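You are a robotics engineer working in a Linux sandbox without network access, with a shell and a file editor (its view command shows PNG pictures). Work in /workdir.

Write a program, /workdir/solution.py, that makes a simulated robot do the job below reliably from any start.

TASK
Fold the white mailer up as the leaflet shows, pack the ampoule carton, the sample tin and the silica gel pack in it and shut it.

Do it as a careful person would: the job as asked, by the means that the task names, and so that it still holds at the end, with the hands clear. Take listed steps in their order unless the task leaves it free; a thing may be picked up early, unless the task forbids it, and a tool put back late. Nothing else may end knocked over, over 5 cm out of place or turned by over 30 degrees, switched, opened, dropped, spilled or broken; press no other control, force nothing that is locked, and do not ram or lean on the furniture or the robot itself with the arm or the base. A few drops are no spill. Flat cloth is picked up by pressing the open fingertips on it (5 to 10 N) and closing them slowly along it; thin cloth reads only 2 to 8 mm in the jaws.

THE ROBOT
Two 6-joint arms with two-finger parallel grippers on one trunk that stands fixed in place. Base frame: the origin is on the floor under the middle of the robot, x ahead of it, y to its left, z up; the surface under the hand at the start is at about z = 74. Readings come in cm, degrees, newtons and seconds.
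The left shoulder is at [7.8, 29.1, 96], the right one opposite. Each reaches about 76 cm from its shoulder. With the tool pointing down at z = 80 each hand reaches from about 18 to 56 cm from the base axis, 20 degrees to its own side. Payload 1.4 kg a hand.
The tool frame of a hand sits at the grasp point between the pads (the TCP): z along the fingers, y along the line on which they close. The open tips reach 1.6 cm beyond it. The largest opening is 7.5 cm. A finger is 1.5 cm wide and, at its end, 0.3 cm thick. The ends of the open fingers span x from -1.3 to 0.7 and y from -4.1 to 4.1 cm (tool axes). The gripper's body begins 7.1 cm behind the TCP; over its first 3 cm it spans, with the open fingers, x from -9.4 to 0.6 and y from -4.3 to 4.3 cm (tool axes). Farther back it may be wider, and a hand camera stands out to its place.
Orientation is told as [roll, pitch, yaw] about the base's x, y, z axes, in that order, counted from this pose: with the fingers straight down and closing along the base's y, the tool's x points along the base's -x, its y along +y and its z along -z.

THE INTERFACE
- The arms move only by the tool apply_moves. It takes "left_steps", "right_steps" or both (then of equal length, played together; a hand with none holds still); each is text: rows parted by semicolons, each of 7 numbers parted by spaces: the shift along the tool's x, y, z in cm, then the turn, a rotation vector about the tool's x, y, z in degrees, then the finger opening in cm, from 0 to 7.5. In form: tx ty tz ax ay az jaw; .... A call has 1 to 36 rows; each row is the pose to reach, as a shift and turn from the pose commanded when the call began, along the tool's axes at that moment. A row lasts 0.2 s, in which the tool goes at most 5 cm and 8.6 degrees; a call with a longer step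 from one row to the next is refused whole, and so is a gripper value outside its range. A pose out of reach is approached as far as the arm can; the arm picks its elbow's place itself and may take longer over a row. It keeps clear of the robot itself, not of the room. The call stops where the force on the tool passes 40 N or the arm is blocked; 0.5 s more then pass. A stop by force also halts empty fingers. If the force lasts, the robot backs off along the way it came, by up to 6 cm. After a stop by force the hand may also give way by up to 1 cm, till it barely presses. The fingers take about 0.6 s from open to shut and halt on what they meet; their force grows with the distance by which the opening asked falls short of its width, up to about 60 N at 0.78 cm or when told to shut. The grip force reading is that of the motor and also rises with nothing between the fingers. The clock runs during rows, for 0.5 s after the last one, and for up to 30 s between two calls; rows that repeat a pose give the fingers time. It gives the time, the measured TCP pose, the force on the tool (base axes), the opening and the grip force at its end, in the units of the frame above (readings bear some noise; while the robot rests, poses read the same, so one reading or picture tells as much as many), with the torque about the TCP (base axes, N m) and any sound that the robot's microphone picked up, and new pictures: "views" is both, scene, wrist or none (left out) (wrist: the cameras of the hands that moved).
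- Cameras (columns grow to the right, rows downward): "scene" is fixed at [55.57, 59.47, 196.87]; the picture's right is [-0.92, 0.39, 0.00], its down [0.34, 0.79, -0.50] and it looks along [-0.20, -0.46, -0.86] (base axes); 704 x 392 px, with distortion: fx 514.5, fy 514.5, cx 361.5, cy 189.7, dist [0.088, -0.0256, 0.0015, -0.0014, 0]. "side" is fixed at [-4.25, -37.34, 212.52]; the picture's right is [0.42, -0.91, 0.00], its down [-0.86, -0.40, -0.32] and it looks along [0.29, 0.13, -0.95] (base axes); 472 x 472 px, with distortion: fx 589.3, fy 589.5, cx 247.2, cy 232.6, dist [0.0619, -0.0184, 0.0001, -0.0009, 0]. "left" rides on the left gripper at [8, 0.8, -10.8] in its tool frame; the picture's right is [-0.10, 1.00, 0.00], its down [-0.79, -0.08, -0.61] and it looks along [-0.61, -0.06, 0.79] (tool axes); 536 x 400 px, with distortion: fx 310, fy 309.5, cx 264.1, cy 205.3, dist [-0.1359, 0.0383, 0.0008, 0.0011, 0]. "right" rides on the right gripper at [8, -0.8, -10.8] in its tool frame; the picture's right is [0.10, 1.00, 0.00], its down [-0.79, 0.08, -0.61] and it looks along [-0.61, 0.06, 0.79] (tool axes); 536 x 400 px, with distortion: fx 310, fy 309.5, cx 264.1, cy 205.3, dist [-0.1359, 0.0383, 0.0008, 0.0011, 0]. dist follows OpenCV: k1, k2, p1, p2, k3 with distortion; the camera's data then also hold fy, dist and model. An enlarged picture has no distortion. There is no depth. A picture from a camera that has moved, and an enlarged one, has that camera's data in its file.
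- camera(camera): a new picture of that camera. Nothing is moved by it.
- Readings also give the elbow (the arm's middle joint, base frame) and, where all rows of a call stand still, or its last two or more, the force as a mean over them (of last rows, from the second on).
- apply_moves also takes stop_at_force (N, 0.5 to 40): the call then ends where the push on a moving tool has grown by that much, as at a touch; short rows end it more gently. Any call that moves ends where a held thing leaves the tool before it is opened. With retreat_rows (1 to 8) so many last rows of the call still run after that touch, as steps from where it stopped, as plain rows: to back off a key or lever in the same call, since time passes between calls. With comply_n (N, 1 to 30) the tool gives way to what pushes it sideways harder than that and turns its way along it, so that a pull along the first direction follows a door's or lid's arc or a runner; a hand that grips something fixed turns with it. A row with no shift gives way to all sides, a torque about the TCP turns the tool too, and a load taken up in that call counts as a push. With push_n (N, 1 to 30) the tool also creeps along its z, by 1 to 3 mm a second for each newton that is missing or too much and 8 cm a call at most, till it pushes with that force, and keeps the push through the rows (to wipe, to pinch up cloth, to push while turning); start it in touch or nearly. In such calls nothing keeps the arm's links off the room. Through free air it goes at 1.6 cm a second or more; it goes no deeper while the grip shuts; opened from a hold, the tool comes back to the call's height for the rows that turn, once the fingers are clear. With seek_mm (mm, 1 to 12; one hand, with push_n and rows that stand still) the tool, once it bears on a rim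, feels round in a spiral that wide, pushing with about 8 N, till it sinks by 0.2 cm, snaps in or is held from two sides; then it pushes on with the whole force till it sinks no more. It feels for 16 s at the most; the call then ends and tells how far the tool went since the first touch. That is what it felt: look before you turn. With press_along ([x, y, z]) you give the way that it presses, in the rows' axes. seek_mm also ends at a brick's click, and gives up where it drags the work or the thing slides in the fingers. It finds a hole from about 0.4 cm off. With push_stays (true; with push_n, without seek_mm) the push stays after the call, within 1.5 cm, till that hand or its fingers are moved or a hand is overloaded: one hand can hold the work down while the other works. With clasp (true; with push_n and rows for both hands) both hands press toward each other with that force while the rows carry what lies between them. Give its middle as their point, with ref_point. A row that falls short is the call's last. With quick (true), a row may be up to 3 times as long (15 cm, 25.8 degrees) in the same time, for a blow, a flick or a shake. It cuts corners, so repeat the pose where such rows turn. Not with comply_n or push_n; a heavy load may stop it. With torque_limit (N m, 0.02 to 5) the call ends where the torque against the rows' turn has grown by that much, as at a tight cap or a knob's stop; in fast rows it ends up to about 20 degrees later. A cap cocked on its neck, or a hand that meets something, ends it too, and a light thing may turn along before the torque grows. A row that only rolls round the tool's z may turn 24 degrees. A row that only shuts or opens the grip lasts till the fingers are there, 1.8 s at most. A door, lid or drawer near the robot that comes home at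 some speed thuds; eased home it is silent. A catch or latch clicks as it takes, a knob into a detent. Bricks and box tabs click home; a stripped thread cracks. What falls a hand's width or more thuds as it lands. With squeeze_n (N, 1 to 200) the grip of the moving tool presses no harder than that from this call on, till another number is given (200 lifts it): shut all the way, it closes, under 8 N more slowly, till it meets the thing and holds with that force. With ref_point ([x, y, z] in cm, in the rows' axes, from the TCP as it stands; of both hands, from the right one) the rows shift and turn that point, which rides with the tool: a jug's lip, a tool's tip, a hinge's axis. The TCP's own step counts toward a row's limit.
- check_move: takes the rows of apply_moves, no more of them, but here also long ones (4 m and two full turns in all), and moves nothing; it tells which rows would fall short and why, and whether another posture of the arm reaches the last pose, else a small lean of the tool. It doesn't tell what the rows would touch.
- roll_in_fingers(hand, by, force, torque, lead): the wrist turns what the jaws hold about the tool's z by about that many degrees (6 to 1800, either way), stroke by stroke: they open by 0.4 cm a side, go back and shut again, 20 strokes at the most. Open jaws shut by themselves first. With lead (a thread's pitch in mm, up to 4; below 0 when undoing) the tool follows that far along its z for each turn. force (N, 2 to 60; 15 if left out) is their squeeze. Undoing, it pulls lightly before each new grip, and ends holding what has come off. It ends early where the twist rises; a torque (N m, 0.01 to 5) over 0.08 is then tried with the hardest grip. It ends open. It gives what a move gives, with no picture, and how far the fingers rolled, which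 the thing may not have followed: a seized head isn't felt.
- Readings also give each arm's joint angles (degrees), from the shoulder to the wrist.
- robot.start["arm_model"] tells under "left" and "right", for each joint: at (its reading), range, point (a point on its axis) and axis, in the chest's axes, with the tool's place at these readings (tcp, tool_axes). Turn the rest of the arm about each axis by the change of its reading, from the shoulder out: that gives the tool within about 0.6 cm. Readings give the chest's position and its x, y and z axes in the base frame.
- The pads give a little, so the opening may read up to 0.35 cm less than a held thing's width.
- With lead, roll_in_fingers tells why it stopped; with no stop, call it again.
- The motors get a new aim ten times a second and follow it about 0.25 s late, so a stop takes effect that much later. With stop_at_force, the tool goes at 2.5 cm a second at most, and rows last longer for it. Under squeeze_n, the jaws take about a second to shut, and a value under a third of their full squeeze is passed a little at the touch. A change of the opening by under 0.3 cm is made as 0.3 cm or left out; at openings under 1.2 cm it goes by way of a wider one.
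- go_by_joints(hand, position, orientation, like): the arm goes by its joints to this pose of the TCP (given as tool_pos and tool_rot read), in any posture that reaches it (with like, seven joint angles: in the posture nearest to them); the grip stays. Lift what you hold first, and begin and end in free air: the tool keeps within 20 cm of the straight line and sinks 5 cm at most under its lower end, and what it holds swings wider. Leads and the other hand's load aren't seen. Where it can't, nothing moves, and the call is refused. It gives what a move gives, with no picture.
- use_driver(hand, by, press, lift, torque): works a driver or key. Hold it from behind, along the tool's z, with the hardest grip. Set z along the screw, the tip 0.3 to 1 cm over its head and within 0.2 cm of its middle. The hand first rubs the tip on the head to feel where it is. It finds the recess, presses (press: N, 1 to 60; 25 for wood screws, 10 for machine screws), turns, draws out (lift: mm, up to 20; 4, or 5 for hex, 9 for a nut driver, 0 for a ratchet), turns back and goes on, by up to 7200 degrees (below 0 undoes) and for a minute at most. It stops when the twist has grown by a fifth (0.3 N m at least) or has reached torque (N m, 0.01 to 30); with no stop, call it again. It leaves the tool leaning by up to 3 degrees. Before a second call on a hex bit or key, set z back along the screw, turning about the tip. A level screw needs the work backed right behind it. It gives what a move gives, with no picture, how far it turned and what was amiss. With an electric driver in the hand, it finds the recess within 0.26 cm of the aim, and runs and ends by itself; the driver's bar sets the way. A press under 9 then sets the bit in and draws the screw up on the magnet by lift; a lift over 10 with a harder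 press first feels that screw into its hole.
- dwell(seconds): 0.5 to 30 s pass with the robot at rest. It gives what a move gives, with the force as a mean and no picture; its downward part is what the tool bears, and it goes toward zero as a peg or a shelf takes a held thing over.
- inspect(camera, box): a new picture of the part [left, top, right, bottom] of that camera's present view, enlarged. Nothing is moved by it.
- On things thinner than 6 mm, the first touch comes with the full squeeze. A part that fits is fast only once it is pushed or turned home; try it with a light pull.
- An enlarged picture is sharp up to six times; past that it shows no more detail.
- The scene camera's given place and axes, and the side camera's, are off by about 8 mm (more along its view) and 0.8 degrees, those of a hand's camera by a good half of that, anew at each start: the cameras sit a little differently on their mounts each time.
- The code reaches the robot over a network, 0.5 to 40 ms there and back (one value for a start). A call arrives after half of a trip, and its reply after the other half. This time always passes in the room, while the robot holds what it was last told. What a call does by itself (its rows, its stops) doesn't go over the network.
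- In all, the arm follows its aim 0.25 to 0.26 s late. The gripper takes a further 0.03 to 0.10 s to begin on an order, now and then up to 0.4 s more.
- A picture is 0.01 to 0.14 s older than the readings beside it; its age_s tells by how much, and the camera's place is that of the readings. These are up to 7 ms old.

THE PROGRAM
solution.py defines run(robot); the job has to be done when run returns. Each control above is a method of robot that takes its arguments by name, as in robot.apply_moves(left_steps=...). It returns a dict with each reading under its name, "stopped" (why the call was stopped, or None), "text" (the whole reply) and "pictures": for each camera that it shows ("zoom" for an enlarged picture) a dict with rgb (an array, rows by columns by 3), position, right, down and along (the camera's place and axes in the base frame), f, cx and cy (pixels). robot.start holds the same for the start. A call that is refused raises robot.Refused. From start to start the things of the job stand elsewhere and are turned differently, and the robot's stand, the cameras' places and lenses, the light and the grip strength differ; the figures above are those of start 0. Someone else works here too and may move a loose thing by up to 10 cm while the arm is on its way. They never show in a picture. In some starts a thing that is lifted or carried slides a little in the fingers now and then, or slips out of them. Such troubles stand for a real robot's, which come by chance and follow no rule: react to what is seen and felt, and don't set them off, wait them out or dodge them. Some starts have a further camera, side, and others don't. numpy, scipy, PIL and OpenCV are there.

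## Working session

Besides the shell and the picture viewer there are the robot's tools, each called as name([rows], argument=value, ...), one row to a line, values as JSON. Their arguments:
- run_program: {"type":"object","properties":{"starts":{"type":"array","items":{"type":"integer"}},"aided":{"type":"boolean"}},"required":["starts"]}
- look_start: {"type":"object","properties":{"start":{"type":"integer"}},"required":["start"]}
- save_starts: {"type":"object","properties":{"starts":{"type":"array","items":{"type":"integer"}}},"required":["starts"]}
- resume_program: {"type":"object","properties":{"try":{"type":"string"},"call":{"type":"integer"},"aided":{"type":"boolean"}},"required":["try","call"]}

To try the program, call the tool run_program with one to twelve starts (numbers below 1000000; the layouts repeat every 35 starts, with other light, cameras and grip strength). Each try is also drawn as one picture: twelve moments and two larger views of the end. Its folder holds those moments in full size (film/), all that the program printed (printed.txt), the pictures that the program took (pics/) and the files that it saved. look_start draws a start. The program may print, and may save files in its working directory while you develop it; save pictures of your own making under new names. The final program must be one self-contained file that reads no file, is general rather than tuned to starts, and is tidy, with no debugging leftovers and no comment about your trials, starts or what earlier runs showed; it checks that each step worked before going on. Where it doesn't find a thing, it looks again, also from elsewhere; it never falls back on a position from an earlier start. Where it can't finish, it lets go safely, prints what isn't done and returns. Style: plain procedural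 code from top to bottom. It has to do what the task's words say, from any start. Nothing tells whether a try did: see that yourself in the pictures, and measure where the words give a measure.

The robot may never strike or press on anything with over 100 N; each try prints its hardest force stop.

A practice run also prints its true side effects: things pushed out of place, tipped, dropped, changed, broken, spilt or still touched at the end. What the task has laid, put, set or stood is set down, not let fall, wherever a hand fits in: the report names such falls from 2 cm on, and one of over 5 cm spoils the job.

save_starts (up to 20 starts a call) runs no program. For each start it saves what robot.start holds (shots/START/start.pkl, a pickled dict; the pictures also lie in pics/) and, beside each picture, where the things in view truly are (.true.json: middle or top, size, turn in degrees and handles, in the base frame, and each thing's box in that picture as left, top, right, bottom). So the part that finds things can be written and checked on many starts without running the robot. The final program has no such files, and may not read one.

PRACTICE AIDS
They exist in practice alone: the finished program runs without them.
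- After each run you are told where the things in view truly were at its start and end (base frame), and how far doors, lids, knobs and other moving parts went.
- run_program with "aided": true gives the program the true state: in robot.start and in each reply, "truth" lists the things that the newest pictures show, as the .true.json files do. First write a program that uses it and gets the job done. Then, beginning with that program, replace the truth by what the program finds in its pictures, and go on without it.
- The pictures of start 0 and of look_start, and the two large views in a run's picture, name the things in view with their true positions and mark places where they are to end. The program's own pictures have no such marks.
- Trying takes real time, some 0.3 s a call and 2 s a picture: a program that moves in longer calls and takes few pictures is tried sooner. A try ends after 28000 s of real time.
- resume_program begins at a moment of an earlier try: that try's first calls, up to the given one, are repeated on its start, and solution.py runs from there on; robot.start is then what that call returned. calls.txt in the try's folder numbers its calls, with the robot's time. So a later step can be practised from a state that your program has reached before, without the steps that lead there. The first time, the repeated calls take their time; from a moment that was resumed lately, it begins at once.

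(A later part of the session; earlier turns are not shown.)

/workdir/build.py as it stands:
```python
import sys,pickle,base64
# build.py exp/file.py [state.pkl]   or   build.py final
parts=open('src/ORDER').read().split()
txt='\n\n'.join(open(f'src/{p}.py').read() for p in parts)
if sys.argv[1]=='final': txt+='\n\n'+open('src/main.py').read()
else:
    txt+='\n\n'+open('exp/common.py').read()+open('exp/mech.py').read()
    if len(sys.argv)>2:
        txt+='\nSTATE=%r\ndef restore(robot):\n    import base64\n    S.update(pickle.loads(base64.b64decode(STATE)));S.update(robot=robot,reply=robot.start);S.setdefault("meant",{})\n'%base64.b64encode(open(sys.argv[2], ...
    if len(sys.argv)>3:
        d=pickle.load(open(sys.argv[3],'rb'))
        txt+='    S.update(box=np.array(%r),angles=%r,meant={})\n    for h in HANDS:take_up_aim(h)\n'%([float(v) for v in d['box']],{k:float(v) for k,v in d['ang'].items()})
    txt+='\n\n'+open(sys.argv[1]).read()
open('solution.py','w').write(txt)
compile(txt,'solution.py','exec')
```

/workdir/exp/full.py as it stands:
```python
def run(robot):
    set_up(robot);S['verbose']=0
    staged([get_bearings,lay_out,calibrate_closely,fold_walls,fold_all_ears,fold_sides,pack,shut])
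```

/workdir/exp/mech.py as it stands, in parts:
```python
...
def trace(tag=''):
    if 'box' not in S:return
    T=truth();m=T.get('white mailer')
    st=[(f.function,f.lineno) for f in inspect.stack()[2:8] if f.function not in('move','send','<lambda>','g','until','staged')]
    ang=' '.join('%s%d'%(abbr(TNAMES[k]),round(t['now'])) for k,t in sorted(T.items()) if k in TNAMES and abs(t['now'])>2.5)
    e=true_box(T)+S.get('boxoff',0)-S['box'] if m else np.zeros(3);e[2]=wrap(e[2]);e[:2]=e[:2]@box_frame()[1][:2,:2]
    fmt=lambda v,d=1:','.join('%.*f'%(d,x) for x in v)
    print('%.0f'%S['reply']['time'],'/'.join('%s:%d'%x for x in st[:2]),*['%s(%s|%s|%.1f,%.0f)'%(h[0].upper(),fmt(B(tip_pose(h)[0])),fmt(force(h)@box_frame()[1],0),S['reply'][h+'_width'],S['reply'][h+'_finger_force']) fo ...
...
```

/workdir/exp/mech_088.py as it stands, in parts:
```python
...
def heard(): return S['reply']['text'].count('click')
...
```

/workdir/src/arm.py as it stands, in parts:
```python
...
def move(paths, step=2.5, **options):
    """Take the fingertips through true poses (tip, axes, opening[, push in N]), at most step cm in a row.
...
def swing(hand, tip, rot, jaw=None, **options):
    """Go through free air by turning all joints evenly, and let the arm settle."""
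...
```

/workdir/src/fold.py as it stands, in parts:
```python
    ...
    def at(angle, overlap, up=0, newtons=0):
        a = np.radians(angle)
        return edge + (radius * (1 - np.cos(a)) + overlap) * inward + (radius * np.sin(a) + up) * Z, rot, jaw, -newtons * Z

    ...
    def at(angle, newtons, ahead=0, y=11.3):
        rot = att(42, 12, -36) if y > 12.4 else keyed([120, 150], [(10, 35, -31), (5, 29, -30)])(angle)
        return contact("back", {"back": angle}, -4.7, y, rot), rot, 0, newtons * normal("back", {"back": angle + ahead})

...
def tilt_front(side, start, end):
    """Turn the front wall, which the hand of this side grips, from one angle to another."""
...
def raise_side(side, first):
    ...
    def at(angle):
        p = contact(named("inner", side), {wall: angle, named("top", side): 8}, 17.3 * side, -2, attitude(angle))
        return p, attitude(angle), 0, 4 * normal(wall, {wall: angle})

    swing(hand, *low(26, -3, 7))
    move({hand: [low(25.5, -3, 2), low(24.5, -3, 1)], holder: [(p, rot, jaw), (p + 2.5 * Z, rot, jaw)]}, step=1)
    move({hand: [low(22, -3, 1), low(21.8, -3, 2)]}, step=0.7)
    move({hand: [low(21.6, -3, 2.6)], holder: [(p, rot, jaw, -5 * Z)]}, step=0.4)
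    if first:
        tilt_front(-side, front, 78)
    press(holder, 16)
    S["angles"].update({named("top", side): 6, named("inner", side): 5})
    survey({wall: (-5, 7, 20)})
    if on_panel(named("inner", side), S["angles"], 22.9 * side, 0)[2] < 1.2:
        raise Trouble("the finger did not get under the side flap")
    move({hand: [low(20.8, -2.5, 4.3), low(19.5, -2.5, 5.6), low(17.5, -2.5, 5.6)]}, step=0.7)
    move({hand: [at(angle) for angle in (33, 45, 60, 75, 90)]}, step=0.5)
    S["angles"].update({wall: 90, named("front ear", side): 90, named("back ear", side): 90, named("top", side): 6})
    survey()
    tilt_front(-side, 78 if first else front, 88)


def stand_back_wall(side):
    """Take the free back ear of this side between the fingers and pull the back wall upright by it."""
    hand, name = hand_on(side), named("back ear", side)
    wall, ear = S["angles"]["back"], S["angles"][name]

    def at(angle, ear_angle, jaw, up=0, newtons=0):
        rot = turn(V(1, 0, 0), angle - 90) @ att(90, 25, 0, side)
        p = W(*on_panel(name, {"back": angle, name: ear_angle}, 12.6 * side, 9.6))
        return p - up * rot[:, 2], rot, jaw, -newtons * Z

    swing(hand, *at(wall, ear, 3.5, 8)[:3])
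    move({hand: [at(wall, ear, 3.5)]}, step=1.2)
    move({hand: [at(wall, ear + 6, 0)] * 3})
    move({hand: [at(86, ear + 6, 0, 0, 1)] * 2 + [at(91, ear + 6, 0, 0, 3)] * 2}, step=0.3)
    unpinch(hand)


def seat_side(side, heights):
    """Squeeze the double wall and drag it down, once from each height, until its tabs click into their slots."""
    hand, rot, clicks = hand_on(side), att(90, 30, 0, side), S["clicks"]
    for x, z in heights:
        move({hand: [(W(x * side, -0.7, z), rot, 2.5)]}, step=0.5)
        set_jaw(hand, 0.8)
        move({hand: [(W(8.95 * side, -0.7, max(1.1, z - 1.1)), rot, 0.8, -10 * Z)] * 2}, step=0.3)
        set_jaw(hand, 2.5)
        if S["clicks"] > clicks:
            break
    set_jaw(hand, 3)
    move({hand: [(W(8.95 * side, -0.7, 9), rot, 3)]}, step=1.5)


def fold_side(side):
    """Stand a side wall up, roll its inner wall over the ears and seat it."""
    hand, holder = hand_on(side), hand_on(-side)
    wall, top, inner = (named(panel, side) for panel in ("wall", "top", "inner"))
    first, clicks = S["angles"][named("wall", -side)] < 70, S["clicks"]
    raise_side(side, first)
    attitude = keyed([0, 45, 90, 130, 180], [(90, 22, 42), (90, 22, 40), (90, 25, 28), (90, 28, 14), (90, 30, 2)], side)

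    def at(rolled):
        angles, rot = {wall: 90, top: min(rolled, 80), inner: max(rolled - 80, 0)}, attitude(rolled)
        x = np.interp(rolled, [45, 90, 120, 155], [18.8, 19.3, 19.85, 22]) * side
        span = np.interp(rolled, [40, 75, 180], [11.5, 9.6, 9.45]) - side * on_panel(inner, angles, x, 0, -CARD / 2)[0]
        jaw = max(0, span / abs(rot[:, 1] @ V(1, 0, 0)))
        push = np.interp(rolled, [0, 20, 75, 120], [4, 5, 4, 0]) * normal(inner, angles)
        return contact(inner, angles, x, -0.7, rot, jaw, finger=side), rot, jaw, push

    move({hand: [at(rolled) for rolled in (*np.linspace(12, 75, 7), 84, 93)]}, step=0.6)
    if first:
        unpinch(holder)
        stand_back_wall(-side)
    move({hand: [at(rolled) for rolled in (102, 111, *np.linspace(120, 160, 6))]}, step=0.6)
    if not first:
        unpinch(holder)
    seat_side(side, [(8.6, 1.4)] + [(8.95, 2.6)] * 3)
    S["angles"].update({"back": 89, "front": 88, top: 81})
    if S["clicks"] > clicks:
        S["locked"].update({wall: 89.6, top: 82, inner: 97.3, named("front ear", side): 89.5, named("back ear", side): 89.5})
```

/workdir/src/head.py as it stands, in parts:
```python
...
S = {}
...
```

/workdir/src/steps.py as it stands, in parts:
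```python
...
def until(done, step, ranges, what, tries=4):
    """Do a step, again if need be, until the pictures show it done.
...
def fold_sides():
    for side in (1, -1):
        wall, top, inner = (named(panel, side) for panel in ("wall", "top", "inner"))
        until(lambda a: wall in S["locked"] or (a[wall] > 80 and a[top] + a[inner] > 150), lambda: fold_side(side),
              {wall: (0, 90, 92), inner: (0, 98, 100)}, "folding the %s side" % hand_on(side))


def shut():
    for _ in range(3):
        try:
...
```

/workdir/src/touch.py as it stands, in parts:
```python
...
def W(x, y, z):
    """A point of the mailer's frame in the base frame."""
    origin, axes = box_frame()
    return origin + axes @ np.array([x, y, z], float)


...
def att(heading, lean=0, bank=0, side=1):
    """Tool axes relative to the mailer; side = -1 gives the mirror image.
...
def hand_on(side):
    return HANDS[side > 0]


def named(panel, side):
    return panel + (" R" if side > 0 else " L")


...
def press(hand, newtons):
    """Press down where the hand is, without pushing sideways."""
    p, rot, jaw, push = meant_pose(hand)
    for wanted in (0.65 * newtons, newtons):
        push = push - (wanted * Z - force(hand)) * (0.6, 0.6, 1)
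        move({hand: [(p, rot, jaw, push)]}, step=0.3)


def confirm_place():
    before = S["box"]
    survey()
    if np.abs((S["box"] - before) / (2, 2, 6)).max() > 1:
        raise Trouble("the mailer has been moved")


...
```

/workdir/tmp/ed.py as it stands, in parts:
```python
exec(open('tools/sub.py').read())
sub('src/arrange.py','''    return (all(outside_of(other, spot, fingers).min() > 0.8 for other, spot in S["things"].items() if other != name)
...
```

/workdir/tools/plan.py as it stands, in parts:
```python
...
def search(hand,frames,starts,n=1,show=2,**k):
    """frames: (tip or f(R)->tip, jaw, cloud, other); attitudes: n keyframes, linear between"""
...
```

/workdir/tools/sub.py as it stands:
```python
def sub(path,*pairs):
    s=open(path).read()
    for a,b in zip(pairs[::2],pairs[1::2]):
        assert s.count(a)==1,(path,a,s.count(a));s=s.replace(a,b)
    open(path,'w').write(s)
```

```bash
cd /workdir && cat > tools/seat.py <<'E'
import sys,re,glob
for pat in sys.argv[1:]:
  for f in sorted(glob.glob('runs/%s/trace.txt'%pat)):
    L=open(f).read().split('\n');out=[];cur={}
    seq=''
    for l in L:
        for k,v in re.findall(r' (B|F|[OTI][LR])(-?\d+)',l):cur[k]=int(v)
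        if re.search(r'stand_back_wall:\d+/fold_side',l) and ',5' in l.split('R(')[0][-5:]+'' : seq='B%d'%cur['B']
        if 'set_jaw' in l and 'seat_side' in l and re.search(r'\|(0\.[89]|1\.[0-3]),',l):
            s='R' if re.search(r'R\([^)]*\|(0\.[89]|1\.[0-3]),',l) else 'L'
            out.append('%s[B%d F%d T%d I%d]'%(s,cur['B'],cur['F'],cur['T'+s],cur['I'+s]))
    print(f.split('/')[1].replace('start',''),seq,*out)
E
python3 tools/seat.py '11[0469]_start*'
```

```text
110_106 B80 R[B88 F88 T75 I105] L[B87 F88 T72 I108] L[B88 F88 T80 I100]
110_109 B80 R[B88 F88 T77 I104] L[B88 F88 T74 I106]
110_110 B80 R[B90 F89 T71 I109] R[B90 F89 T78 I102] L[B88 F88 T74 I106]
110_111 
110_113 B77 R[B87 F88 T69 I110] R[B87 F88 T78 I102] L[B88 F89 T69 I109] L[B88 F89 T71 I109]
110_114 B79 R[B88 F88 T70 I110] L[B87 F89 T72 I108]
110_116 B80 R[B89 F88 T70 I109] R[B89 F88 T70 I110] L[B88 F89 T72 I108]
110_117 B80 R[B89 F88 T73 I107] L[B88 F89 T69 I109] L[B88 F89 T70 I110]
114_111 B80 R[B90 F88 T73 I107] R[B90 F88 T79 I101] L[B88 F89 T70 I109]
114_112 
114_118 B92 R[B90 F88 T70 I109] L[B88 F89 T72 I108]
114_119  R[B90 F88 T74 I106] R[B90 F88 T78 I102] L[B88 F88 T75 I105] L[B88 F88 T80 I100]
114_120 
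114_121 B92 R[B88 F88 T69 I111] R[B88 F88 T79 I101] L[B88 F89 T76 I104] L[B89 F89 T80 I100]
114_122 B91 R[B90 F88 T80 I100] L[B88 F89 T71 I109]
114_123 B92 R[B88 F88 T73 I107] R[B87 F85 T77 I103] L[B88 F89 T72 I108]
116_112 B91 R[B90 F89 T71 I110] L[B88 F89 T74 I106] L[B89 F89 T81 I100]
116_120 B91 R[B90 F87 T72 I108] R[B90 F87 T78 I103] L[B87 F89 T72 I108] L[B88 F89 T80 I100]
116_123 B78 R[B90 F88 T69 I110] L[B88 F88 T75 I105]
116_124 B92 R[B88 F88 T77 I104] R[B88 F88 T81 I100] L[B88 F89 T72 I108]
116_125 B91 R[B90 F87 T72 I108] L[B88 F89 T74 I106]
116_126 B91 R[B90 F88 T80 I100] L[B88 F89 T73 I108] L[B88 F89 T80 I100]
116_127 B92 R[B86 F88 T73 I108] L[B88 F89 T71 I109]
116_128 B80 R[B90 F88 T70 I106] R[B90 F87 T70 I110] L[B88 F89 T70 I109] L[B87 F87 T71 I109]
119_108 B92 R[B88 F89 T78 I102] L[B88 F90 T47 I14] L[B88 F90 T47 I14] L[B88 F90 T47 I14] L[B88 F90 T46 I14] L[B88 F90 T51 I3] L[B88 F90 T50 I3] L[B88 F90 T50 I3] L[B88 F90 T50 I3] L[B88 F90 T52 I3] L[B89 F90 T52 I3] L[B89 F90 T54 I3] L[B89 F90 T53 I3] L[B89 F90 T53 I3] L[B89 F90 T53 I3]
119_128 B80 R[B91 F88 T70 I108] R[B90 F88 T69 I109] R[B90 F83 T71 I110] R[B90 F83 T73 I107] L[B86 F89 T70 I109] L[B86 F89 T69 I110]
119_129 B92 R[B90 F88 T78 I102] L[B88 F89 T70 I109] L[B88 F89 T72 I108]
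119_130 B92 R[B88 F88 T77 I104] L[B88 F88 T76 I104]
119_132 B80 R[B90 F88 T72 I109] R[B90 F88 T78 I102] L[B88 F89 T72 I108]
119_133 B80 R[B91 F88 T70 I109] R[B90 F87 T80 I101] L[B88 F89 T76 I104]
119_134 B92 R[B90 F88 T70 I109] L[B88 F89 T72 I109]
```

```bash
cd /workdir && cat > tmp/e.py <<'E'
exec(open('tools/sub.py').read())
sub('src/fold.py','''[at(86, ear + 6, 0, 0, 1)] * 2 + [at(91, ear + 6, 0, 0, 3)] * 2''','''[at(84, ear + 6, 0, 0, 1)] * 2 + [at(88.5, ear + 6, 0, 0, 2.5)] * 2''',
'''    if first:
        tilt_front(-side, front, 78)
    press(holder, 16)
''','''    leaning = 78 if first else 84.5  # lifts the front ear's lower edge, on which the rising wall would wedge
    tilt_front(-side, front, leaning)
    press(holder, 16)
''','''tilt_front(-side, 78 if first else front, 88)''','''tilt_front(-side, leaning, 88)''',
'''    move({hand: [(W(8.95 * side, -0.7, 9), rot, 3)]}, step=1.5)
''','''    move({hand: [(W(8.95 * side, -0.7, 9), rot, 3)]}, step=1.5)
    if S["clicks"] > clicks:
        S["locked"].update({named(panel, side): angle for panel, angle in
                            (("wall", 89.6), ("top", 82), ("inner", 97.3), ("front ear", 89.5), ("back ear", 89.5))})


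def seat_again(side):
    """Come down astride a double wall that stands but has not clicked, and seat it."""
    rot = att(90, 30, 0, side)
    swing(hand_on(side), W(8.95 * side, -0.7, 11), rot, 3.5)
    confirm_place()
    move({hand_on(side): [(W(8.95 * side, -0.7, z), rot, 3.5) for z in (9, 4)]}, step=1)
    seat_side(side, [(8.95, 2.6)] * 4, S["clicks"])
''','''def seat_side(side, heights):
    """Squeeze the double wall and drag it down, once from each height, until its tabs click into their slots."""
    hand, rot, clicks = hand_on(side), att(90, 30, 0, side), S["clicks"]
''','''def seat_side(side, heights, clicks):
    """Squeeze the double wall and drag it down, once from each height, until more than these clicks have been heard."""
    hand, rot = hand_on(side), att(90, 30, 0, side)
''','''    seat_side(side, [(8.6, 1.4)] + [(8.95, 2.6)] * 3)
    S["angles"].update({"back": 89, "front": 88, top: 81})
    if S["clicks"] > clicks:
        S["locked"].update({wall: 89.6, top: 82, inner: 97.3, named("front ear", side): 89.5, named("back ear", side): 89.5})
''','''    seat_side(side, [(8.6, 1.4)] + [(8.95, 2.6)] * 3, clicks)
    S["angles"].update({"back": 89, "front": 88, top: 81})
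''')
sub('src/steps.py','''"folding the %s side" % hand_on(side))
''','''"folding the %s side" % hand_on(side))
    for side in (1, -1):
        until(lambda a: named("wall", side) in S["locked"], lambda: seat_again(side), {},
              "seating the %s side in its slots" % hand_on(side), tries=2)
''')
E
python3 tmp/e.py; python3 build.py exp/full.py
```

```text
(no output)
```

run_program(starts=[108,135,136,137,138,139], aided=true)

```text
start 108: the program ran to its end; ended at 850 s after 588 calls; force stops 0; side effects: none; picture: runs/120_start108/film.png
truly, at the start (base frame, cm): white mailer middle [40.8, 3.2, 74.1], turned -106.0 degrees; ampoule carton middle [58.6, 25.2, 74.8], turned 49.0 degrees; white mailer inside top [41.2, 3.1, 74.3], turned -106.0 degrees; sample tin middle [36.6, 25.4, 74.8], turned -91.0 degrees; silica gel pack middle [53.1, -31.8, 74.8], turned -75.0 degrees; white mailer left front ear middle [35.2, 16.8, 74.1], turned to -0.0 degrees (shut 90.0, open 0.0); white mailer left inner wall middle [46.1, 22.2, 74.1], turned to 0.0 degrees (shut 90.0, open 0.0); white mailer left wall top middle [45.1, 18.8, 74.1], turned to 0.0 degrees (shut 90.0, open 0.0); white mailer left outer wall middle [44.2, 15.3, 74.1], turned to -0.0 degrees (shut 90.0, open 0.0); white mailer right wall top middle [36.4, -12.4, 74.1], turned to 0.0 degrees (shut 90.0, open 0.0); white mailer right inner wall middle [35.5, -15.8, 74.1], turned to 0.0 degrees (shut 90.0, open 0.0); white mailer right front ear middle [29.0, -5.6, 74.1], turned to -0.0 degrees (shut 90.0, open 0.0); white mailer right outer wall middle [37.4, -9.0, 74.1], turned to -0.0 degrees (shut 90.0, open 0.0); white mailer front wall middle [32.0, 5.6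, 74.1], turned to 0.0 degrees (shut 90.0, open 0.0); white mailer right back ear middle [46.3, -10.5, 74.1], turned to 0.0 degrees (shut 90.0, open 0.0); white mailer left back ear middle [52.6, 11.9, 74.1], turned to 0.0 degrees (shut 90.0, open 0.0)
truly, at the end (base frame, cm): white mailer middle [37.0, 3.4, 74.1], turned -85.0 degrees; ampoule carton middle [37.1, 2.6, 75.1], turned 5.0 degrees; white mailer inside top [37.4, 3.4, 74.3], turned -85.0 degrees; sample tin middle [36.6, 7.2, 75.1], turned 163.0 degrees; silica gel pack middle [37.5, -1.8, 75.1], turned 4.0 degrees; white mailer left wall top middle [36.3, 12.4, 80.7], turned to 82.1 degrees (shut 90.0, open 0.0); white mailer right wall top middle [37.8, -5.6, 80.7], turned to 82.3 degrees (shut 90.0, open 0.0); white mailer left outer wall middle [36.2, 12.7, 77.4], turned to 89.6 degrees (shut 90.0, open 0.0); white mailer right front ear middle [34.5, -5.9, 77.3], turned to 89.5 degrees (shut 90.0, open 0.0); white mailer left front ear middle [33.0, 12.1, 77.3], turned to 89.5 degrees (shut 90.0, open 0.0); white mailer left inner wall middle [36.3, 12.0, 77.5], turned to 97.2 degrees (shut 90.0, open 0.0); white mailer left lid wing middle [36.4, 11.0, 78.1], turned to 103.2 degrees (shut 90.0, open 0.0); white mailer right outer wall middle [37.8, -5.9, 77.4], turned to 89.6 degrees (shut 90.0, open 0.0); white mailer right lid wing middle [37.8, -4.7, 78.0], turned to 91.0 degrees (shut 90.0, open 0.0); white mailer right inner wall middle [37.8, -5.2, 77.5], turned to 97.0 degrees (shut 90.0, open 0.0); white mailer left back ear middle [39.5, 12.7, 77.2], turned to 89.5 degrees (shut 90.0, open 0.0)
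truly, parts that move: white mailer left front ear turns from 90 (shut) to 0 (open) degrees: -0 at the start, -75.6 to 152.7 on the way, 89.5 at the end; white mailer left inner wall turns from 90 (shut) to 0 (open) degrees: 0 at the start, -0.1 to 110 on the way, 97.2 at the end; white mailer left wall top turns from 90 (shut) to 0 (open) degrees: 0 at the start, 0 to 99 on the way, 82.1 at the end; white mailer left outer wall turns from 90 (shut) to 0 (open) degrees: -0 at the start, -0 to 90.4 on the way, 89.6 at the end; white mailer right wall top turns from 90 (shut) to 0 (open) degrees: 0 at the start, 0 to 98.8 on the way, 82.3 at the end; white mailer right inner wall turns from 90 (shut) to 0 (open) degrees: 0 at the start, 0 to 101.1 on the way, 97 at the end; white mailer right front ear turns from 90 (shut) to 0 (open) degrees: -0 at the start, -75.6 to 155.7 on the way, 89.5 at the end; white mailer right outer wall turns from 90 (shut) to 0 (open) degrees: -0 at the start, -0 to 90.9 on the way, 89.6 at the end
DONE locked 10 t 849.0

start 135: the program ran to its end; ended at 1023 s after 729 calls; force stops 0; side effects: none; picture: runs/120_start135/film.png
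truly, at the start (base frame, cm): white mailer middle [37.3, 1.3, 74.1], turned -44.0 degrees; ampoule carton middle [36.6, 30.4, 74.8], turned 97.0 degrees; white mailer inside top [37.5, 1.6, 74.3], turned -44.0 degrees; sample tin middle [49.7, 31.8, 74.8], turned -8.0 degrees; silica gel pack middle [27.9, -23.0, 74.8], turned 62.0 degrees; white mailer front wall middle [30.9, -5.3, 74.1], turned to 0.0 degrees (shut 90.0, open 0.0); white mailer left front ear middle [22.6, 2.8, 74.1], turned to -0.0 degrees (shut 90.0, open 0.0); white mailer left outer wall middle [28.2, 10.0, 74.1], turned to -0.0 degrees (shut 90.0, open 0.0); white mailer left wall top middle [25.6, 12.5, 74.1], turned to -0.0 degrees (shut 90.0, open 0.0); white mailer right front ear middle [39.4, -13.2, 74.1], turned to -0.0 degrees (shut 90.0, open 0.0); white mailer left inner wall middle [23.0, 15.0, 74.1], turned to -0.0 degrees (shut 90.0, open 0.0); white mailer back wall middle [43.6, 7.9, 74.1], turned to -0.0 degrees (shut 90.0, open 0.0); white mailer left back ear middle [35.1, 15.9, 74.1], turned to 0.0 degrees (shut 90.0, open 0.0); white mailer right outer wall middle [46.3, -7.4, 74.1], turned to -0.0 degrees (shut 90.0, open 0.0); white mailer left lid wing middle [42.2, 21.8, 74.1], turned to 0.0 degrees (shut 90.0, open 0.0); white mailer right wall top middle [48.9, -9.9, 74.1], turned to 0.0 degrees (shut 90.0, open 0.0)
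truly, at the end (base frame, cm): white mailer middle [34.9, -0.5, 74.1], turned -88.0 degrees; ampoule carton middle [35.2, -1.5, 75.1], turned -180.0 degrees; white mailer inside top [35.3, -0.5, 74.3], turned -88.0 degrees; silica gel pack middle [35.3, -5.7, 75.1], turned -177.0 degrees; white mailer left wall top middle [34.6, 8.5, 80.7], turned to 82.3 degrees (shut 90.0, open 0.0); white mailer right wall top middle [35.1, -9.5, 80.7], turned to 80.6 degrees (shut 90.0, open 0.0); white mailer left outer wall middle [34.6, 8.9, 77.4], turned to 89.6 degrees (shut 90.0, open 0.0); white mailer left front ear middle [31.3, 8.4, 77.3], turned to 89.5 degrees (shut 90.0, open 0.0); white mailer left inner wall middle [34.6, 8.1, 77.5], turned to 97.0 degrees (shut 90.0, open 0.0); white mailer right outer wall middle [35.1, -9.8, 77.4], turned to 89.6 degrees (shut 90.0, open 0.0); white mailer left lid wing middle [34.7, 7.2, 78.1], turned to 103.2 degrees (shut 90.0, open 0.0); white mailer right lid wing middle [35.2, -8.6, 78.0], turned to 91.2 degrees (shut 90.0, open 0.0); white mailer right inner wall middle [35.1, -9.1, 77.6], turned to 98.6 degrees (shut 90.0, open 0.0); white mailer left back ear middle [37.8, 8.6, 77.2], turned to 89.5 degrees (shut 90.0, open 0.0); white mailer right back ear middle [38.3, -9.4, 77.2], turned to 89.5 degrees (shut 90.0, open 0.0); white mailer lid middle [34.9, -0.5, 80.4], turned to 91.1 degrees (shut 90.0, open 0.0)
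truly, parts that move: white mailer front wall turns from 90 (shut) to 0 (open) degrees: 0 at the start, 0 to 161 on the way, 89.2 at the end; white mailer left front ear turns from 90 (shut) to 0 (open) degrees: -0 at the start, -76.8 to 150.8 on the way, 89.5 at the end; white mailer left outer wall turns from 90 (shut) to 0 (open) degrees: -0 at the start, -0 to 90.4 on the way, 89.6 at the end; white mailer left wall top turns from 90 (shut) to 0 (open) degrees: -0 at the start, -0 to 99.3 on the way, 82.3 at the end; white mailer right front ear turns from 90 (shut) to 0 (open) degrees: -0 at the start, -76.8 to 155.5 on the way, 89.5 at the end; white mailer left inner wall turns from 90 (shut) to 0 (open) degrees: -0 at the start, -0 to 106.7 on the way, 97 at the end; white mailer back wall turns from 90 (shut) to 0 (open) degrees: -0 at the start, -0.2 to 160.9 on the way, 91.2 at the end; white mailer left back ear turns from 90 (shut) to 0 (open) degrees: 0 at the start, -76.8 to 150.6 on the way, 89.5 at the end
DONE locked 10 t 1021.8

start 136: the program ran to its end; ended at 807 s after 554 calls; force stops 0; side effects: none; picture: runs/120_start136/film.png
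truly, at the start (base frame, cm): white mailer middle [44.2, 3.8, 74.1], turned -101.0 degrees; ampoule carton middle [26.9, 33.2, 74.8], turned -34.0 degrees; white mailer inside top [44.6, 3.7, 74.3], turned -101.0 degrees; sample tin middle [49.0, 33.1, 74.8], turned 151.0 degrees; silica gel pack middle [26.3, -10.4, 74.8], turned -43.0 degrees; white mailer left front ear middle [37.4, 16.9, 74.1], turned to -0.0 degrees (shut 90.0, open 0.0); white mailer right front ear middle [33.2, -6.0, 74.1], turned to -0.0 degrees (shut 90.0, open 0.0); white mailer left inner wall middle [47.8, 23.2, 74.1], turned to 0.0 degrees (shut 90.0, open 0.0); white mailer left wall top middle [47.1, 19.7, 74.1], turned to 0.0 degrees (shut 90.0, open 0.0); white mailer front wall middle [35.2, 5.5, 74.1], turned to 0.0 degrees (shut 90.0, open 0.0); white mailer left outer wall middle [46.5, 16.2, 74.1], turned to -0.0 degrees (shut 90.0, open 0.0); white mailer right outer wall middle [41.8, -8.6, 74.1], turned to -0.0 degrees (shut 90.0, open 0.0); white mailer right wall top middle [41.2, -12.1, 74.1], turned to 0.0 degrees (shut 90.0, open 0.0); white mailer right inner wall middle [40.5, -15.6, 74.1], turned to 0.0 degrees (shut 90.0, open 0.0); white mailer left back ear middle [55.2, 13.5, 74.1], turned to 0.0 degrees (shut 90.0, open 0.0); white mailer right back ear middle [50.9, -9.3, 74.1], turned to 0.0 degrees (shut 90.0, open 0.0)
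truly, at the end (base frame, cm): white mailer middle [34.7, 2.3, 74.1], turned -86.0 degrees; ampoule carton middle [35.0, 1.2, 75.1], turned 5.0 degrees; white mailer inside top [35.1, 2.4, 74.3], turned -86.0 degrees; sample tin middle [34.5, 6.0, 75.1], turned 65.0 degrees; silica gel pack middle [35.4, -3.0, 75.1], turned 3.0 degrees; white mailer left wall top middle [34.0, 11.3, 80.7], turned to 82.0 degrees (shut 90.0, open 0.0); white mailer right wall top middle [35.4, -6.7, 80.7], turned to 83.2 degrees (shut 90.0, open 0.0); white mailer left outer wall middle [34.0, 11.6, 77.4], turned to 89.6 degrees (shut 90.0, open 0.0); white mailer left front ear middle [30.7, 11.1, 77.3], turned to 89.5 degrees (shut 90.0, open 0.0); white mailer left inner wall middle [34.1, 10.9, 77.5], turned to 97.3 degrees (shut 90.0, open 0.0); white mailer right front ear middle [32.1, -6.9, 77.3], turned to 89.5 degrees (shut 90.0, open 0.0); white mailer left lid wing middle [34.2, 10.0, 78.1], turned to 103.2 degrees (shut 90.0, open 0.0); white mailer left back ear middle [37.2, 11.6, 77.2], turned to 89.5 degrees (shut 90.0, open 0.0); white mailer right outer wall middle [35.5, -7.0, 77.4], turned to 89.6 degrees (shut 90.0, open 0.0); white mailer right lid wing middle [35.4, -5.8, 78.0], turned to 90.7 degrees (shut 90.0, open 0.0); white mailer right inner wall middle [35.4, -6.3, 77.5], turned to 96.2 degrees (shut 90.0, open 0.0)
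truly, parts that move: white mailer left front ear turns from 90 (shut) to 0 (open) degrees: -0 at the start, -77 to 153.7 on the way, 89.5 at the end; white mailer right front ear turns from 90 (shut) to 0 (open) degrees: -0 at the start, -77 to 157.3 on the way, 89.5 at the end; white mailer left inner wall turns from 90 (shut) to 0 (open) degrees: 0 at the start, 0 to 108.1 on the way, 97.3 at the end; white mailer left wall top turns from 90 (shut) to 0 (open) degrees: 0 at the start, 0 to 99.1 on the way, 82 at the end; white mailer front wall turns from 90 (shut) to 0 (open) degrees: 0 at the start, 0 to 161 on the way, 89.2 at the end; white mailer left outer wall turns from 90 (shut) to 0 (open) degrees: -0 at the start, -0.4 to 90.4 on the way, 89.6 at the end; white mailer right outer wall turns from 90 (shut) to 0 (open) degrees: -0 at the start, -0 to 90.4 on the way, 89.6 at the end; white mailer right wall top turns from 90 (shut) to 0 (open) degrees: 0 at the start, 0 to 99.1 on the way, 83.2 at the end
DONE locked 10 t 804.9

start 137: the program ran to its end; ended at 826 s after 565 calls; force stops 0; side effects: none; picture: runs/120_start137/film.png
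truly, at the start (base frame, cm): white mailer middle [46.0, 14.5, 74.1], turned -62.0 degrees; ampoule carton middle [37.4, 48.8, 74.8], turned -89.0 degrees; white mailer inside top [46.4, 14.7, 74.3], turned -62.0 degrees; sample tin middle [53.5, 40.1, 74.8], turned 93.0 degrees; silica gel pack middle [43.2, -20.6, 74.8], turned 103.0 degrees; white mailer front wall middle [38.0, 10.2, 74.1], turned to 0.0 degrees (shut 90.0, open 0.0); white mailer right front ear middle [43.6, 0.0, 74.1], turned to -0.0 degrees (shut 90.0, open 0.0); white mailer left inner wall middle [36.8, 31.9, 74.1], turned to 0.0 degrees (shut 90.0, open 0.0); white mailer left wall top middle [38.4, 28.8, 74.1], turned to 0.0 degrees (shut 90.0, open 0.0); white mailer left front ear middle [32.6, 20.5, 74.1], turned to -0.0 degrees (shut 90.0, open 0.0); white mailer left outer wall middle [40.1, 25.6, 74.1], turned to -0.0 degrees (shut 90.0, open 0.0); white mailer left back ear middle [48.5, 29.0, 74.1], turned to 0.0 degrees (shut 90.0, open 0.0); white mailer right outer wall middle [52.0, 3.4, 74.1], turned to -0.0 degrees (shut 90.0, open 0.0); white mailer right wall top middle [53.7, 0.2, 74.1], turned to 0.0 degrees (shut 90.0, open 0.0); white mailer right inner wall middle [55.3, -2.9, 74.1], turned to 0.0 degrees (shut 90.0, open 0.0); white mailer left lid wing middle [57.1, 32.4, 74.1], turned to 0.0 degrees (shut 90.0, open 0.0)
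truly, at the end (base frame, cm): white mailer middle [34.7, 3.0, 74.1], turned -87.0 degrees; ampoule carton middle [35.0, 2.0, 75.1], turned -176.0 degrees; sample tin middle [34.5, 6.8, 75.1], turned -14.0 degrees; silica gel pack middle [35.2, -2.3, 75.1], turned -177.0 degrees; white mailer left wall top middle [34.3, 12.0, 80.7], turned to 81.6 degrees (shut 90.0, open 0.0); white mailer right wall top middle [35.1, -6.0, 80.7], turned to 82.5 degrees (shut 90.0, open 0.0); white mailer left outer wall middle [34.3, 12.4, 77.4], turned to 89.6 degrees (shut 90.0, open 0.0); white mailer left front ear middle [31.0, 11.9, 77.3], turned to 89.5 degrees (shut 90.0, open 0.0); white mailer left inner wall middle [34.3, 11.7, 77.6], turned to 97.7 degrees (shut 90.0, open 0.0); white mailer right outer wall middle [35.1, -6.3, 77.4], turned to 89.6 degrees (shut 90.0, open 0.0); white mailer left lid wing middle [34.5, 10.7, 78.1], turned to 103.2 degrees (shut 90.0, open 0.0); white mailer right lid wing middle [35.2, -5.1, 78.0], turned to 92.3 degrees (shut 90.0, open 0.0); white mailer right inner wall middle [35.1, -5.6, 77.5], turned to 96.8 degrees (shut 90.0, open 0.0); white mailer left back ear middle [37.5, 12.2, 77.2], turned to 89.5 degrees (shut 90.0, open 0.0); white mailer right back ear middle [38.3, -5.8, 77.2], turned to 89.5 degrees (shut 90.0, open 0.0); white mailer lid middle [34.7, 3.0, 80.4], turned to 91.1 degrees (shut 90.0, open 0.0)
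truly, parts that move: white mailer front wall turns from 90 (shut) to 0 (open) degrees: 0 at the start, 0 to 161 on the way, 89.2 at the end; white mailer right front ear turns from 90 (shut) to 0 (open) degrees: -0 at the start, -76.9 to 155.1 on the way, 89.5 at the end; white mailer left inner wall turns from 90 (shut) to 0 (open) degrees: 0 at the start, -0.1 to 103.5 on the way, 97.7 at the end; white mailer left wall top turns from 90 (shut) to 0 (open) degrees: 0 at the start, -0.1 to 99.3 on the way, 81.6 at the end; white mailer left front ear turns from 90 (shut) to 0 (open) degrees: -0 at the start, -76.9 to 152.2 on the way, 89.5 at the end; white mailer left outer wall turns from 90 (shut) to 0 (open) degrees: -0 at the start, -0 to 90.4 on the way, 89.6 at the end; white mailer left back ear turns from 90 (shut) to 0 (open) degrees: 0 at the start, -76.8 to 148.4 on the way, 89.5 at the end; white mailer right outer wall turns from 90 (shut) to 0 (open) degrees: -0 at the start, -0 to 91.2 on the way, 89.6 at the end
DONE locked 10 t 824.8

start 138: the program ran to its end; ended at 839 s after 578 calls; force stops 0; side effects: none; picture: runs/120_start138/film.png
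truly, at the start (base frame, cm): white mailer middle [42.4, -9.6, 74.1], turned -77.0 degrees; ampoule carton middle [39.5, 29.0, 74.8], turned 124.0 degrees; white mailer inside top [42.8, -9.5, 74.3], turned -77.0 degrees; sample tin middle [34.0, 19.9, 74.8], turned -68.0 degrees; silica gel pack middle [50.1, -42.6, 74.8], turned 103.0 degrees; white mailer left inner wall middle [38.0, 9.6, 74.1], turned to 0.0 degrees (shut 90.0, open 0.0); white mailer left wall top middle [38.8, 6.2, 74.1], turned to 0.0 degrees (shut 90.0, open 0.0); white mailer left front ear middle [31.0, -0.3, 74.1], turned to -0.0 degrees (shut 90.0, open 0.0); white mailer left outer wall middle [39.6, 2.7, 74.1], turned to -0.0 degrees (shut 90.0, open 0.0); white mailer front wall middle [33.5, -11.6, 74.1], turned to 0.0 degrees (shut 90.0, open 0.0); white mailer right front ear middle [36.2, -23.0, 74.1], turned to -0.0 degrees (shut 90.0, open 0.0); white mailer left back ear middle [48.6, 3.7, 74.1], turned to 0.0 degrees (shut 90.0, open 0.0); white mailer right outer wall middle [45.2, -21.9, 74.1], turned to -0.0 degrees (shut 90.0, open 0.0); white mailer right wall top middle [46.0, -25.4, 74.1], turned to 0.0 degrees (shut 90.0, open 0.0); white mailer back wall middle [51.3, -7.6, 74.1], turned to -0.0 degrees (shut 90.0, open 0.0); white mailer right inner wall middle [46.8, -28.8, 74.1], turned to 0.0 degrees (shut 90.0, open 0.0)
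truly, at the end (base frame, cm): white mailer middle [34.3, -0.1, 74.1], turned -84.0 degrees; ampoule carton middle [34.5, -1.3, 75.1], turned -173.0 degrees; white mailer inside top [34.7, 0.0, 74.3], turned -84.0 degrees; sample tin middle [33.8, 3.5, 75.1], turned -132.0 degrees; silica gel pack middle [34.9, -5.8, 75.1], turned -173.0 degrees; white mailer left wall top middle [33.4, 8.9, 80.7], turned to 81.7 degrees (shut 90.0, open 0.0); white mailer right wall top middle [35.2, -9.1, 80.7], turned to 81.7 degrees (shut 90.0, open 0.0); white mailer left outer wall middle [33.3, 9.2, 77.4], turned to 89.6 degrees (shut 90.0, open 0.0); white mailer right front ear middle [31.9, -9.4, 77.3], turned to 89.5 degrees (shut 90.0, open 0.0); white mailer left inner wall middle [33.4, 8.5, 77.5], turned to 97.6 degrees (shut 90.0, open 0.0); white mailer left front ear middle [30.1, 8.5, 77.3], turned to 89.5 degrees (shut 90.0, open 0.0); white mailer left lid wing middle [33.6, 7.5, 78.1], turned to 103.2 degrees (shut 90.0, open 0.0); white mailer right outer wall middle [35.2, -9.4, 77.4], turned to 89.6 degrees (shut 90.0, open 0.0); white mailer left back ear middle [36.5, 9.2, 77.2], turned to 89.5 degrees (shut 90.0, open 0.0); white mailer right lid wing middle [35.2, -8.2, 78.0], turned to 90.7 degrees (shut 90.0, open 0.0); white mailer right inner wall middle [35.2, -8.7, 77.6], turned to 97.6 degrees (shut 90.0, open 0.0)
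truly, parts that move: white mailer left inner wall turns from 90 (shut) to 0 (open) degrees: 0 at the start, 0 to 108 on the way, 97.6 at the end; white mailer left wall top turns from 90 (shut) to 0 (open) degrees: 0 at the start, -0.3 to 99.3 on the way, 81.7 at the end; white mailer left front ear turns from 90 (shut) to 0 (open) degrees: -0 at the start, -75.3 to 154.8 on the way, 89.5 at the end; white mailer left outer wall turns from 90 (shut) to 0 (open) degrees: -0 at the start, -0.4 to 90.4 on the way, 89.6 at the end; white mailer front wall turns from 90 (shut) to 0 (open) degrees: 0 at the start, 0 to 160.5 on the way, 89.2 at the end; white mailer right front ear turns from 90 (shut) to 0 (open) degrees: -0 at the start, -75.3 to 157.2 on the way, 89.5 at the end; white mailer left back ear turns from 90 (shut) to 0 (open) degrees: 0 at the start, -75.2 to 152.5 on the way, 89.5 at the end; white mailer right outer wall turns from 90 (shut) to 0 (open) degrees: -0 at the start, -0 to 90.4 on the way, 89.6 at the end
DONE locked 10 t 837.1

start 139: the program ran to its end; ended at 855 s after 587 calls; force stops 0; side effects: none; picture: runs/120_start139/film.png
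truly, at the start (base frame, cm): white mailer middle [30.7, -6.6, 74.1], turned -102.0 degrees; ampoule carton middle [58.4, 9.2, 74.8], turned 164.0 degrees; white mailer inside top [31.1, -6.6, 74.3], turned -102.0 degrees; sample tin middle [50.8, 27.5, 74.8], turned -59.0 degrees; silica gel pack middle [34.2, -35.2, 74.8], turned 8.0 degrees; white mailer right back ear middle [37.2, -19.8, 74.1], turned to 0.0 degrees (shut 90.0, open 0.0); white mailer right outer wall middle [28.2, -18.9, 74.1], turned to -0.0 degrees (shut 90.0, open 0.0); white mailer right wall top middle [27.5, -22.4, 74.1], turned to 0.0 degrees (shut 90.0, open 0.0); white mailer back wall middle [39.7, -8.4, 74.1], turned to -0.0 degrees (shut 90.0, open 0.0); white mailer right lid wing middle [46.4, -20.6, 74.1], turned to 0.0 degrees (shut 90.0, open 0.0); white mailer right inner wall middle [26.8, -25.9, 74.1], turned to 0.0 degrees (shut 90.0, open 0.0); white mailer lid middle [48.5, -10.2, 74.1], turned to -0.0 degrees (shut 90.0, open 0.0); white mailer right front ear middle [19.5, -16.2, 74.1], turned to -0.0 degrees (shut 90.0, open 0.0); white mailer front wall middle [21.8, -4.7, 74.1], turned to 0.0 degrees (shut 90.0, open 0.0); white mailer left back ear middle [41.9, 3.0, 74.1], turned to 0.0 degrees (shut 90.0, open 0.0); white mailer tuck flap middle [56.9, -11.9, 74.1], turned to -0.0 degrees (shut 90.0, open 0.0)
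truly, at the end (base frame, cm): white mailer middle [36.4, 0.7, 74.1], turned -85.0 degrees; ampoule carton middle [36.6, -0.3, 75.1], turned -177.0 degrees; white mailer inside top [36.8, 0.8, 74.3], turned -85.0 degrees; sample tin middle [36.3, 4.6, 75.1], turned -142.0 degrees; white mailer left wall top middle [35.7, 9.7, 80.7], turned to 80.7 degrees (shut 90.0, open 0.0); white mailer right wall top middle [37.2, -8.2, 80.7], turned to 81.1 degrees (shut 90.0, open 0.0); white mailer left outer wall middle [35.6, 10.1, 77.4], turned to 89.6 degrees (shut 90.0, open 0.0); white mailer right front ear middle [33.9, -8.5, 77.3], turned to 89.5 degrees (shut 90.0, open 0.0); white mailer left front ear middle [32.4, 9.4, 77.3], turned to 89.5 degrees (shut 90.0, open 0.0); white mailer left inner wall middle [35.7, 9.4, 77.6], turned to 98.6 degrees (shut 90.0, open 0.0); white mailer left lid wing middle [35.8, 8.4, 78.1], turned to 103.1 degrees (shut 90.0, open 0.0); white mailer right outer wall middle [37.3, -8.6, 77.4], turned to 89.6 degrees (shut 90.0, open 0.0); white mailer right lid wing middle [37.2, -7.4, 78.0], turned to 90.7 degrees (shut 90.0, open 0.0); white mailer right inner wall middle [37.2, -7.9, 77.6], turned to 98.2 degrees (shut 90.0, open 0.0); white mailer left back ear middle [38.9, 10.0, 77.2], turned to 89.5 degrees (shut 90.0, open 0.0); white mailer right back ear middle [40.4, -7.9, 77.2], turned to 89.5 degrees (shut 90.0, open 0.0)
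truly, parts that move: white mailer right back ear turns from 90 (shut) to 0 (open) degrees: 0 at the start, -78 to 151.6 on the way, 89.5 at the end; white mailer right outer wall turns from 90 (shut) to 0 (open) degrees: -0 at the start, -0 to 92 on the way, 89.6 at the end; white mailer right wall top turns from 90 (shut) to 0 (open) degrees: 0 at the start, 0 to 99 on the way, 81.1 at the end; white mailer back wall turns from 90 (shut) to 0 (open) degrees: -0 at the start, -0.6 to 161.3 on the way, 91.1 at the end; white mailer right lid wing turns from 90 (shut) to 0 (open) degrees: 0 at the start, -2.6 to 172 on the way, 90.7 at the end; white mailer right inner wall turns from 90 (shut) to 0 (open) degrees: 0 at the start, 0 to 105 on the way, 98.2 at the end; white mailer lid turns from 90 (shut) to 0 (open) degrees: -0 at the start, -73.2 to 91.2 on the way, 91.2 at the end; white mailer right front ear turns from 90 (shut) to 0 (open) degrees: -0 at the start, -76.6 to 155.7 on the way, 89.5 at the end
33 raise_side/fold_side t519 [ 38.2   1.  -92.4] 462/591  feR90(true 99) beR92(true 98) 
DONE locked 10 t 853.7
```

```bash
cd /workdir; python3 tools/seat.py '120_start*'; for f in runs/120_start*/trace.txt; do grep -E "raise_side" $f | grep -E "L\(-1[78]\.[0-9],-2\.[0-9],[45]" | head -1 | sed -E "s/ (W|l|t)[LR]?-?[0-9]+//g; s/ (fe|be|O|T|I)R-?[0-9]+//g; s/:[0-9]+\/[a-z_]+:[0-9]+ / /; s/-0,/0,/g; s/raise_side//; s#^#$(echo $f | cut -d/ -f2 | sed s/start//) #" ; done; cat src/head.py src/vision.py src/calib.py src/table.py | wc; python3 build.py final; wc solution.py; python3 -m pyflakes solution.py 2>&1 | head
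```

```text
120_108 B91 R[B89 F88 T79 I101] L[B88 F89 T69 I109] L[B88 F89 T70 I110]
120_135 B89 R[B88 F88 T72 I109] R[B88 F88 T79 I101] L[B88 F88 T74 I107] L[B89 F89 T81 I100]
120_136 B90 R[B88 F88 T76 I104] L[B88 F88 T72 I108]
120_137 B90 R[B88 F88 T76 I105] R[B88 F88 T80 I100] L[B88 F89 T77 I104]
120_138 B90 R[B88 F88 T75 I105] L[B88 F89 T72 I108]
120_139 B90 R[B88 F88 T75 I105] R[B88 F88 T79 I101] L[B88 F89 T73 I107]
120_108 582  L(-17.9,-2.4,5.1|-3,2,-1|0.0,42) R(2.0,-6.2,3.5|4,-2,14|0.2,54) d -0.4,0.3,0.2 tilt3 F88 beL77 feL79 IL11 OL24 TL19 
120_135 751  L(-17.8,-2.4,5.2|-2,1,-1|0.0,39) R(2.1,-6.1,3.4|1,-1,19|0.2,51) d -0.5,0.2,0.0 tilt2 F88 beL78 feL78 IL12 OL26 TL17 
120_136 542  L(-17.9,-2.5,5.1|-2,2,-1|0.0,40) R(2.9,-6.3,3.4|2,-1,17|0.2,52) d 0.1,0.1,-0.6 tilt4 F89 beL78 feL80 IL14 OL22 TL18 
120_137 558  L(-18.0,-2.6,5.1|-4,1,-1|0.0,40) R(2.5,-6.0,3.5|1,-2,18|0.2,56) d -0.1,0.2,0.1 tilt3 F89 beL77 feL79 IL13 OL22 TL18 
120_138 573  L(-17.8,-2.4,5.3|-3,2,-1|0.0,39) R(2.9,-6.1,3.4|3,-1,14|0.2,51) d -0.0,0.2,-0.5 tilt3 F89 beL78 feL80 IL12 OL24 TL16 
120_139 582  L(-18.0,-2.5,5.2|-3,2,-2|0.0,39) R(2.3,-6.2,3.4|1,-1,15|0.2,54) d -0.1,0.1,0.1 tilt2 F88 beL78 feL77 IL13 OL22 TL18 
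    406    2524   19170
  2232  14196 105554 solution.py
python3.13: No module named pyflakes
```

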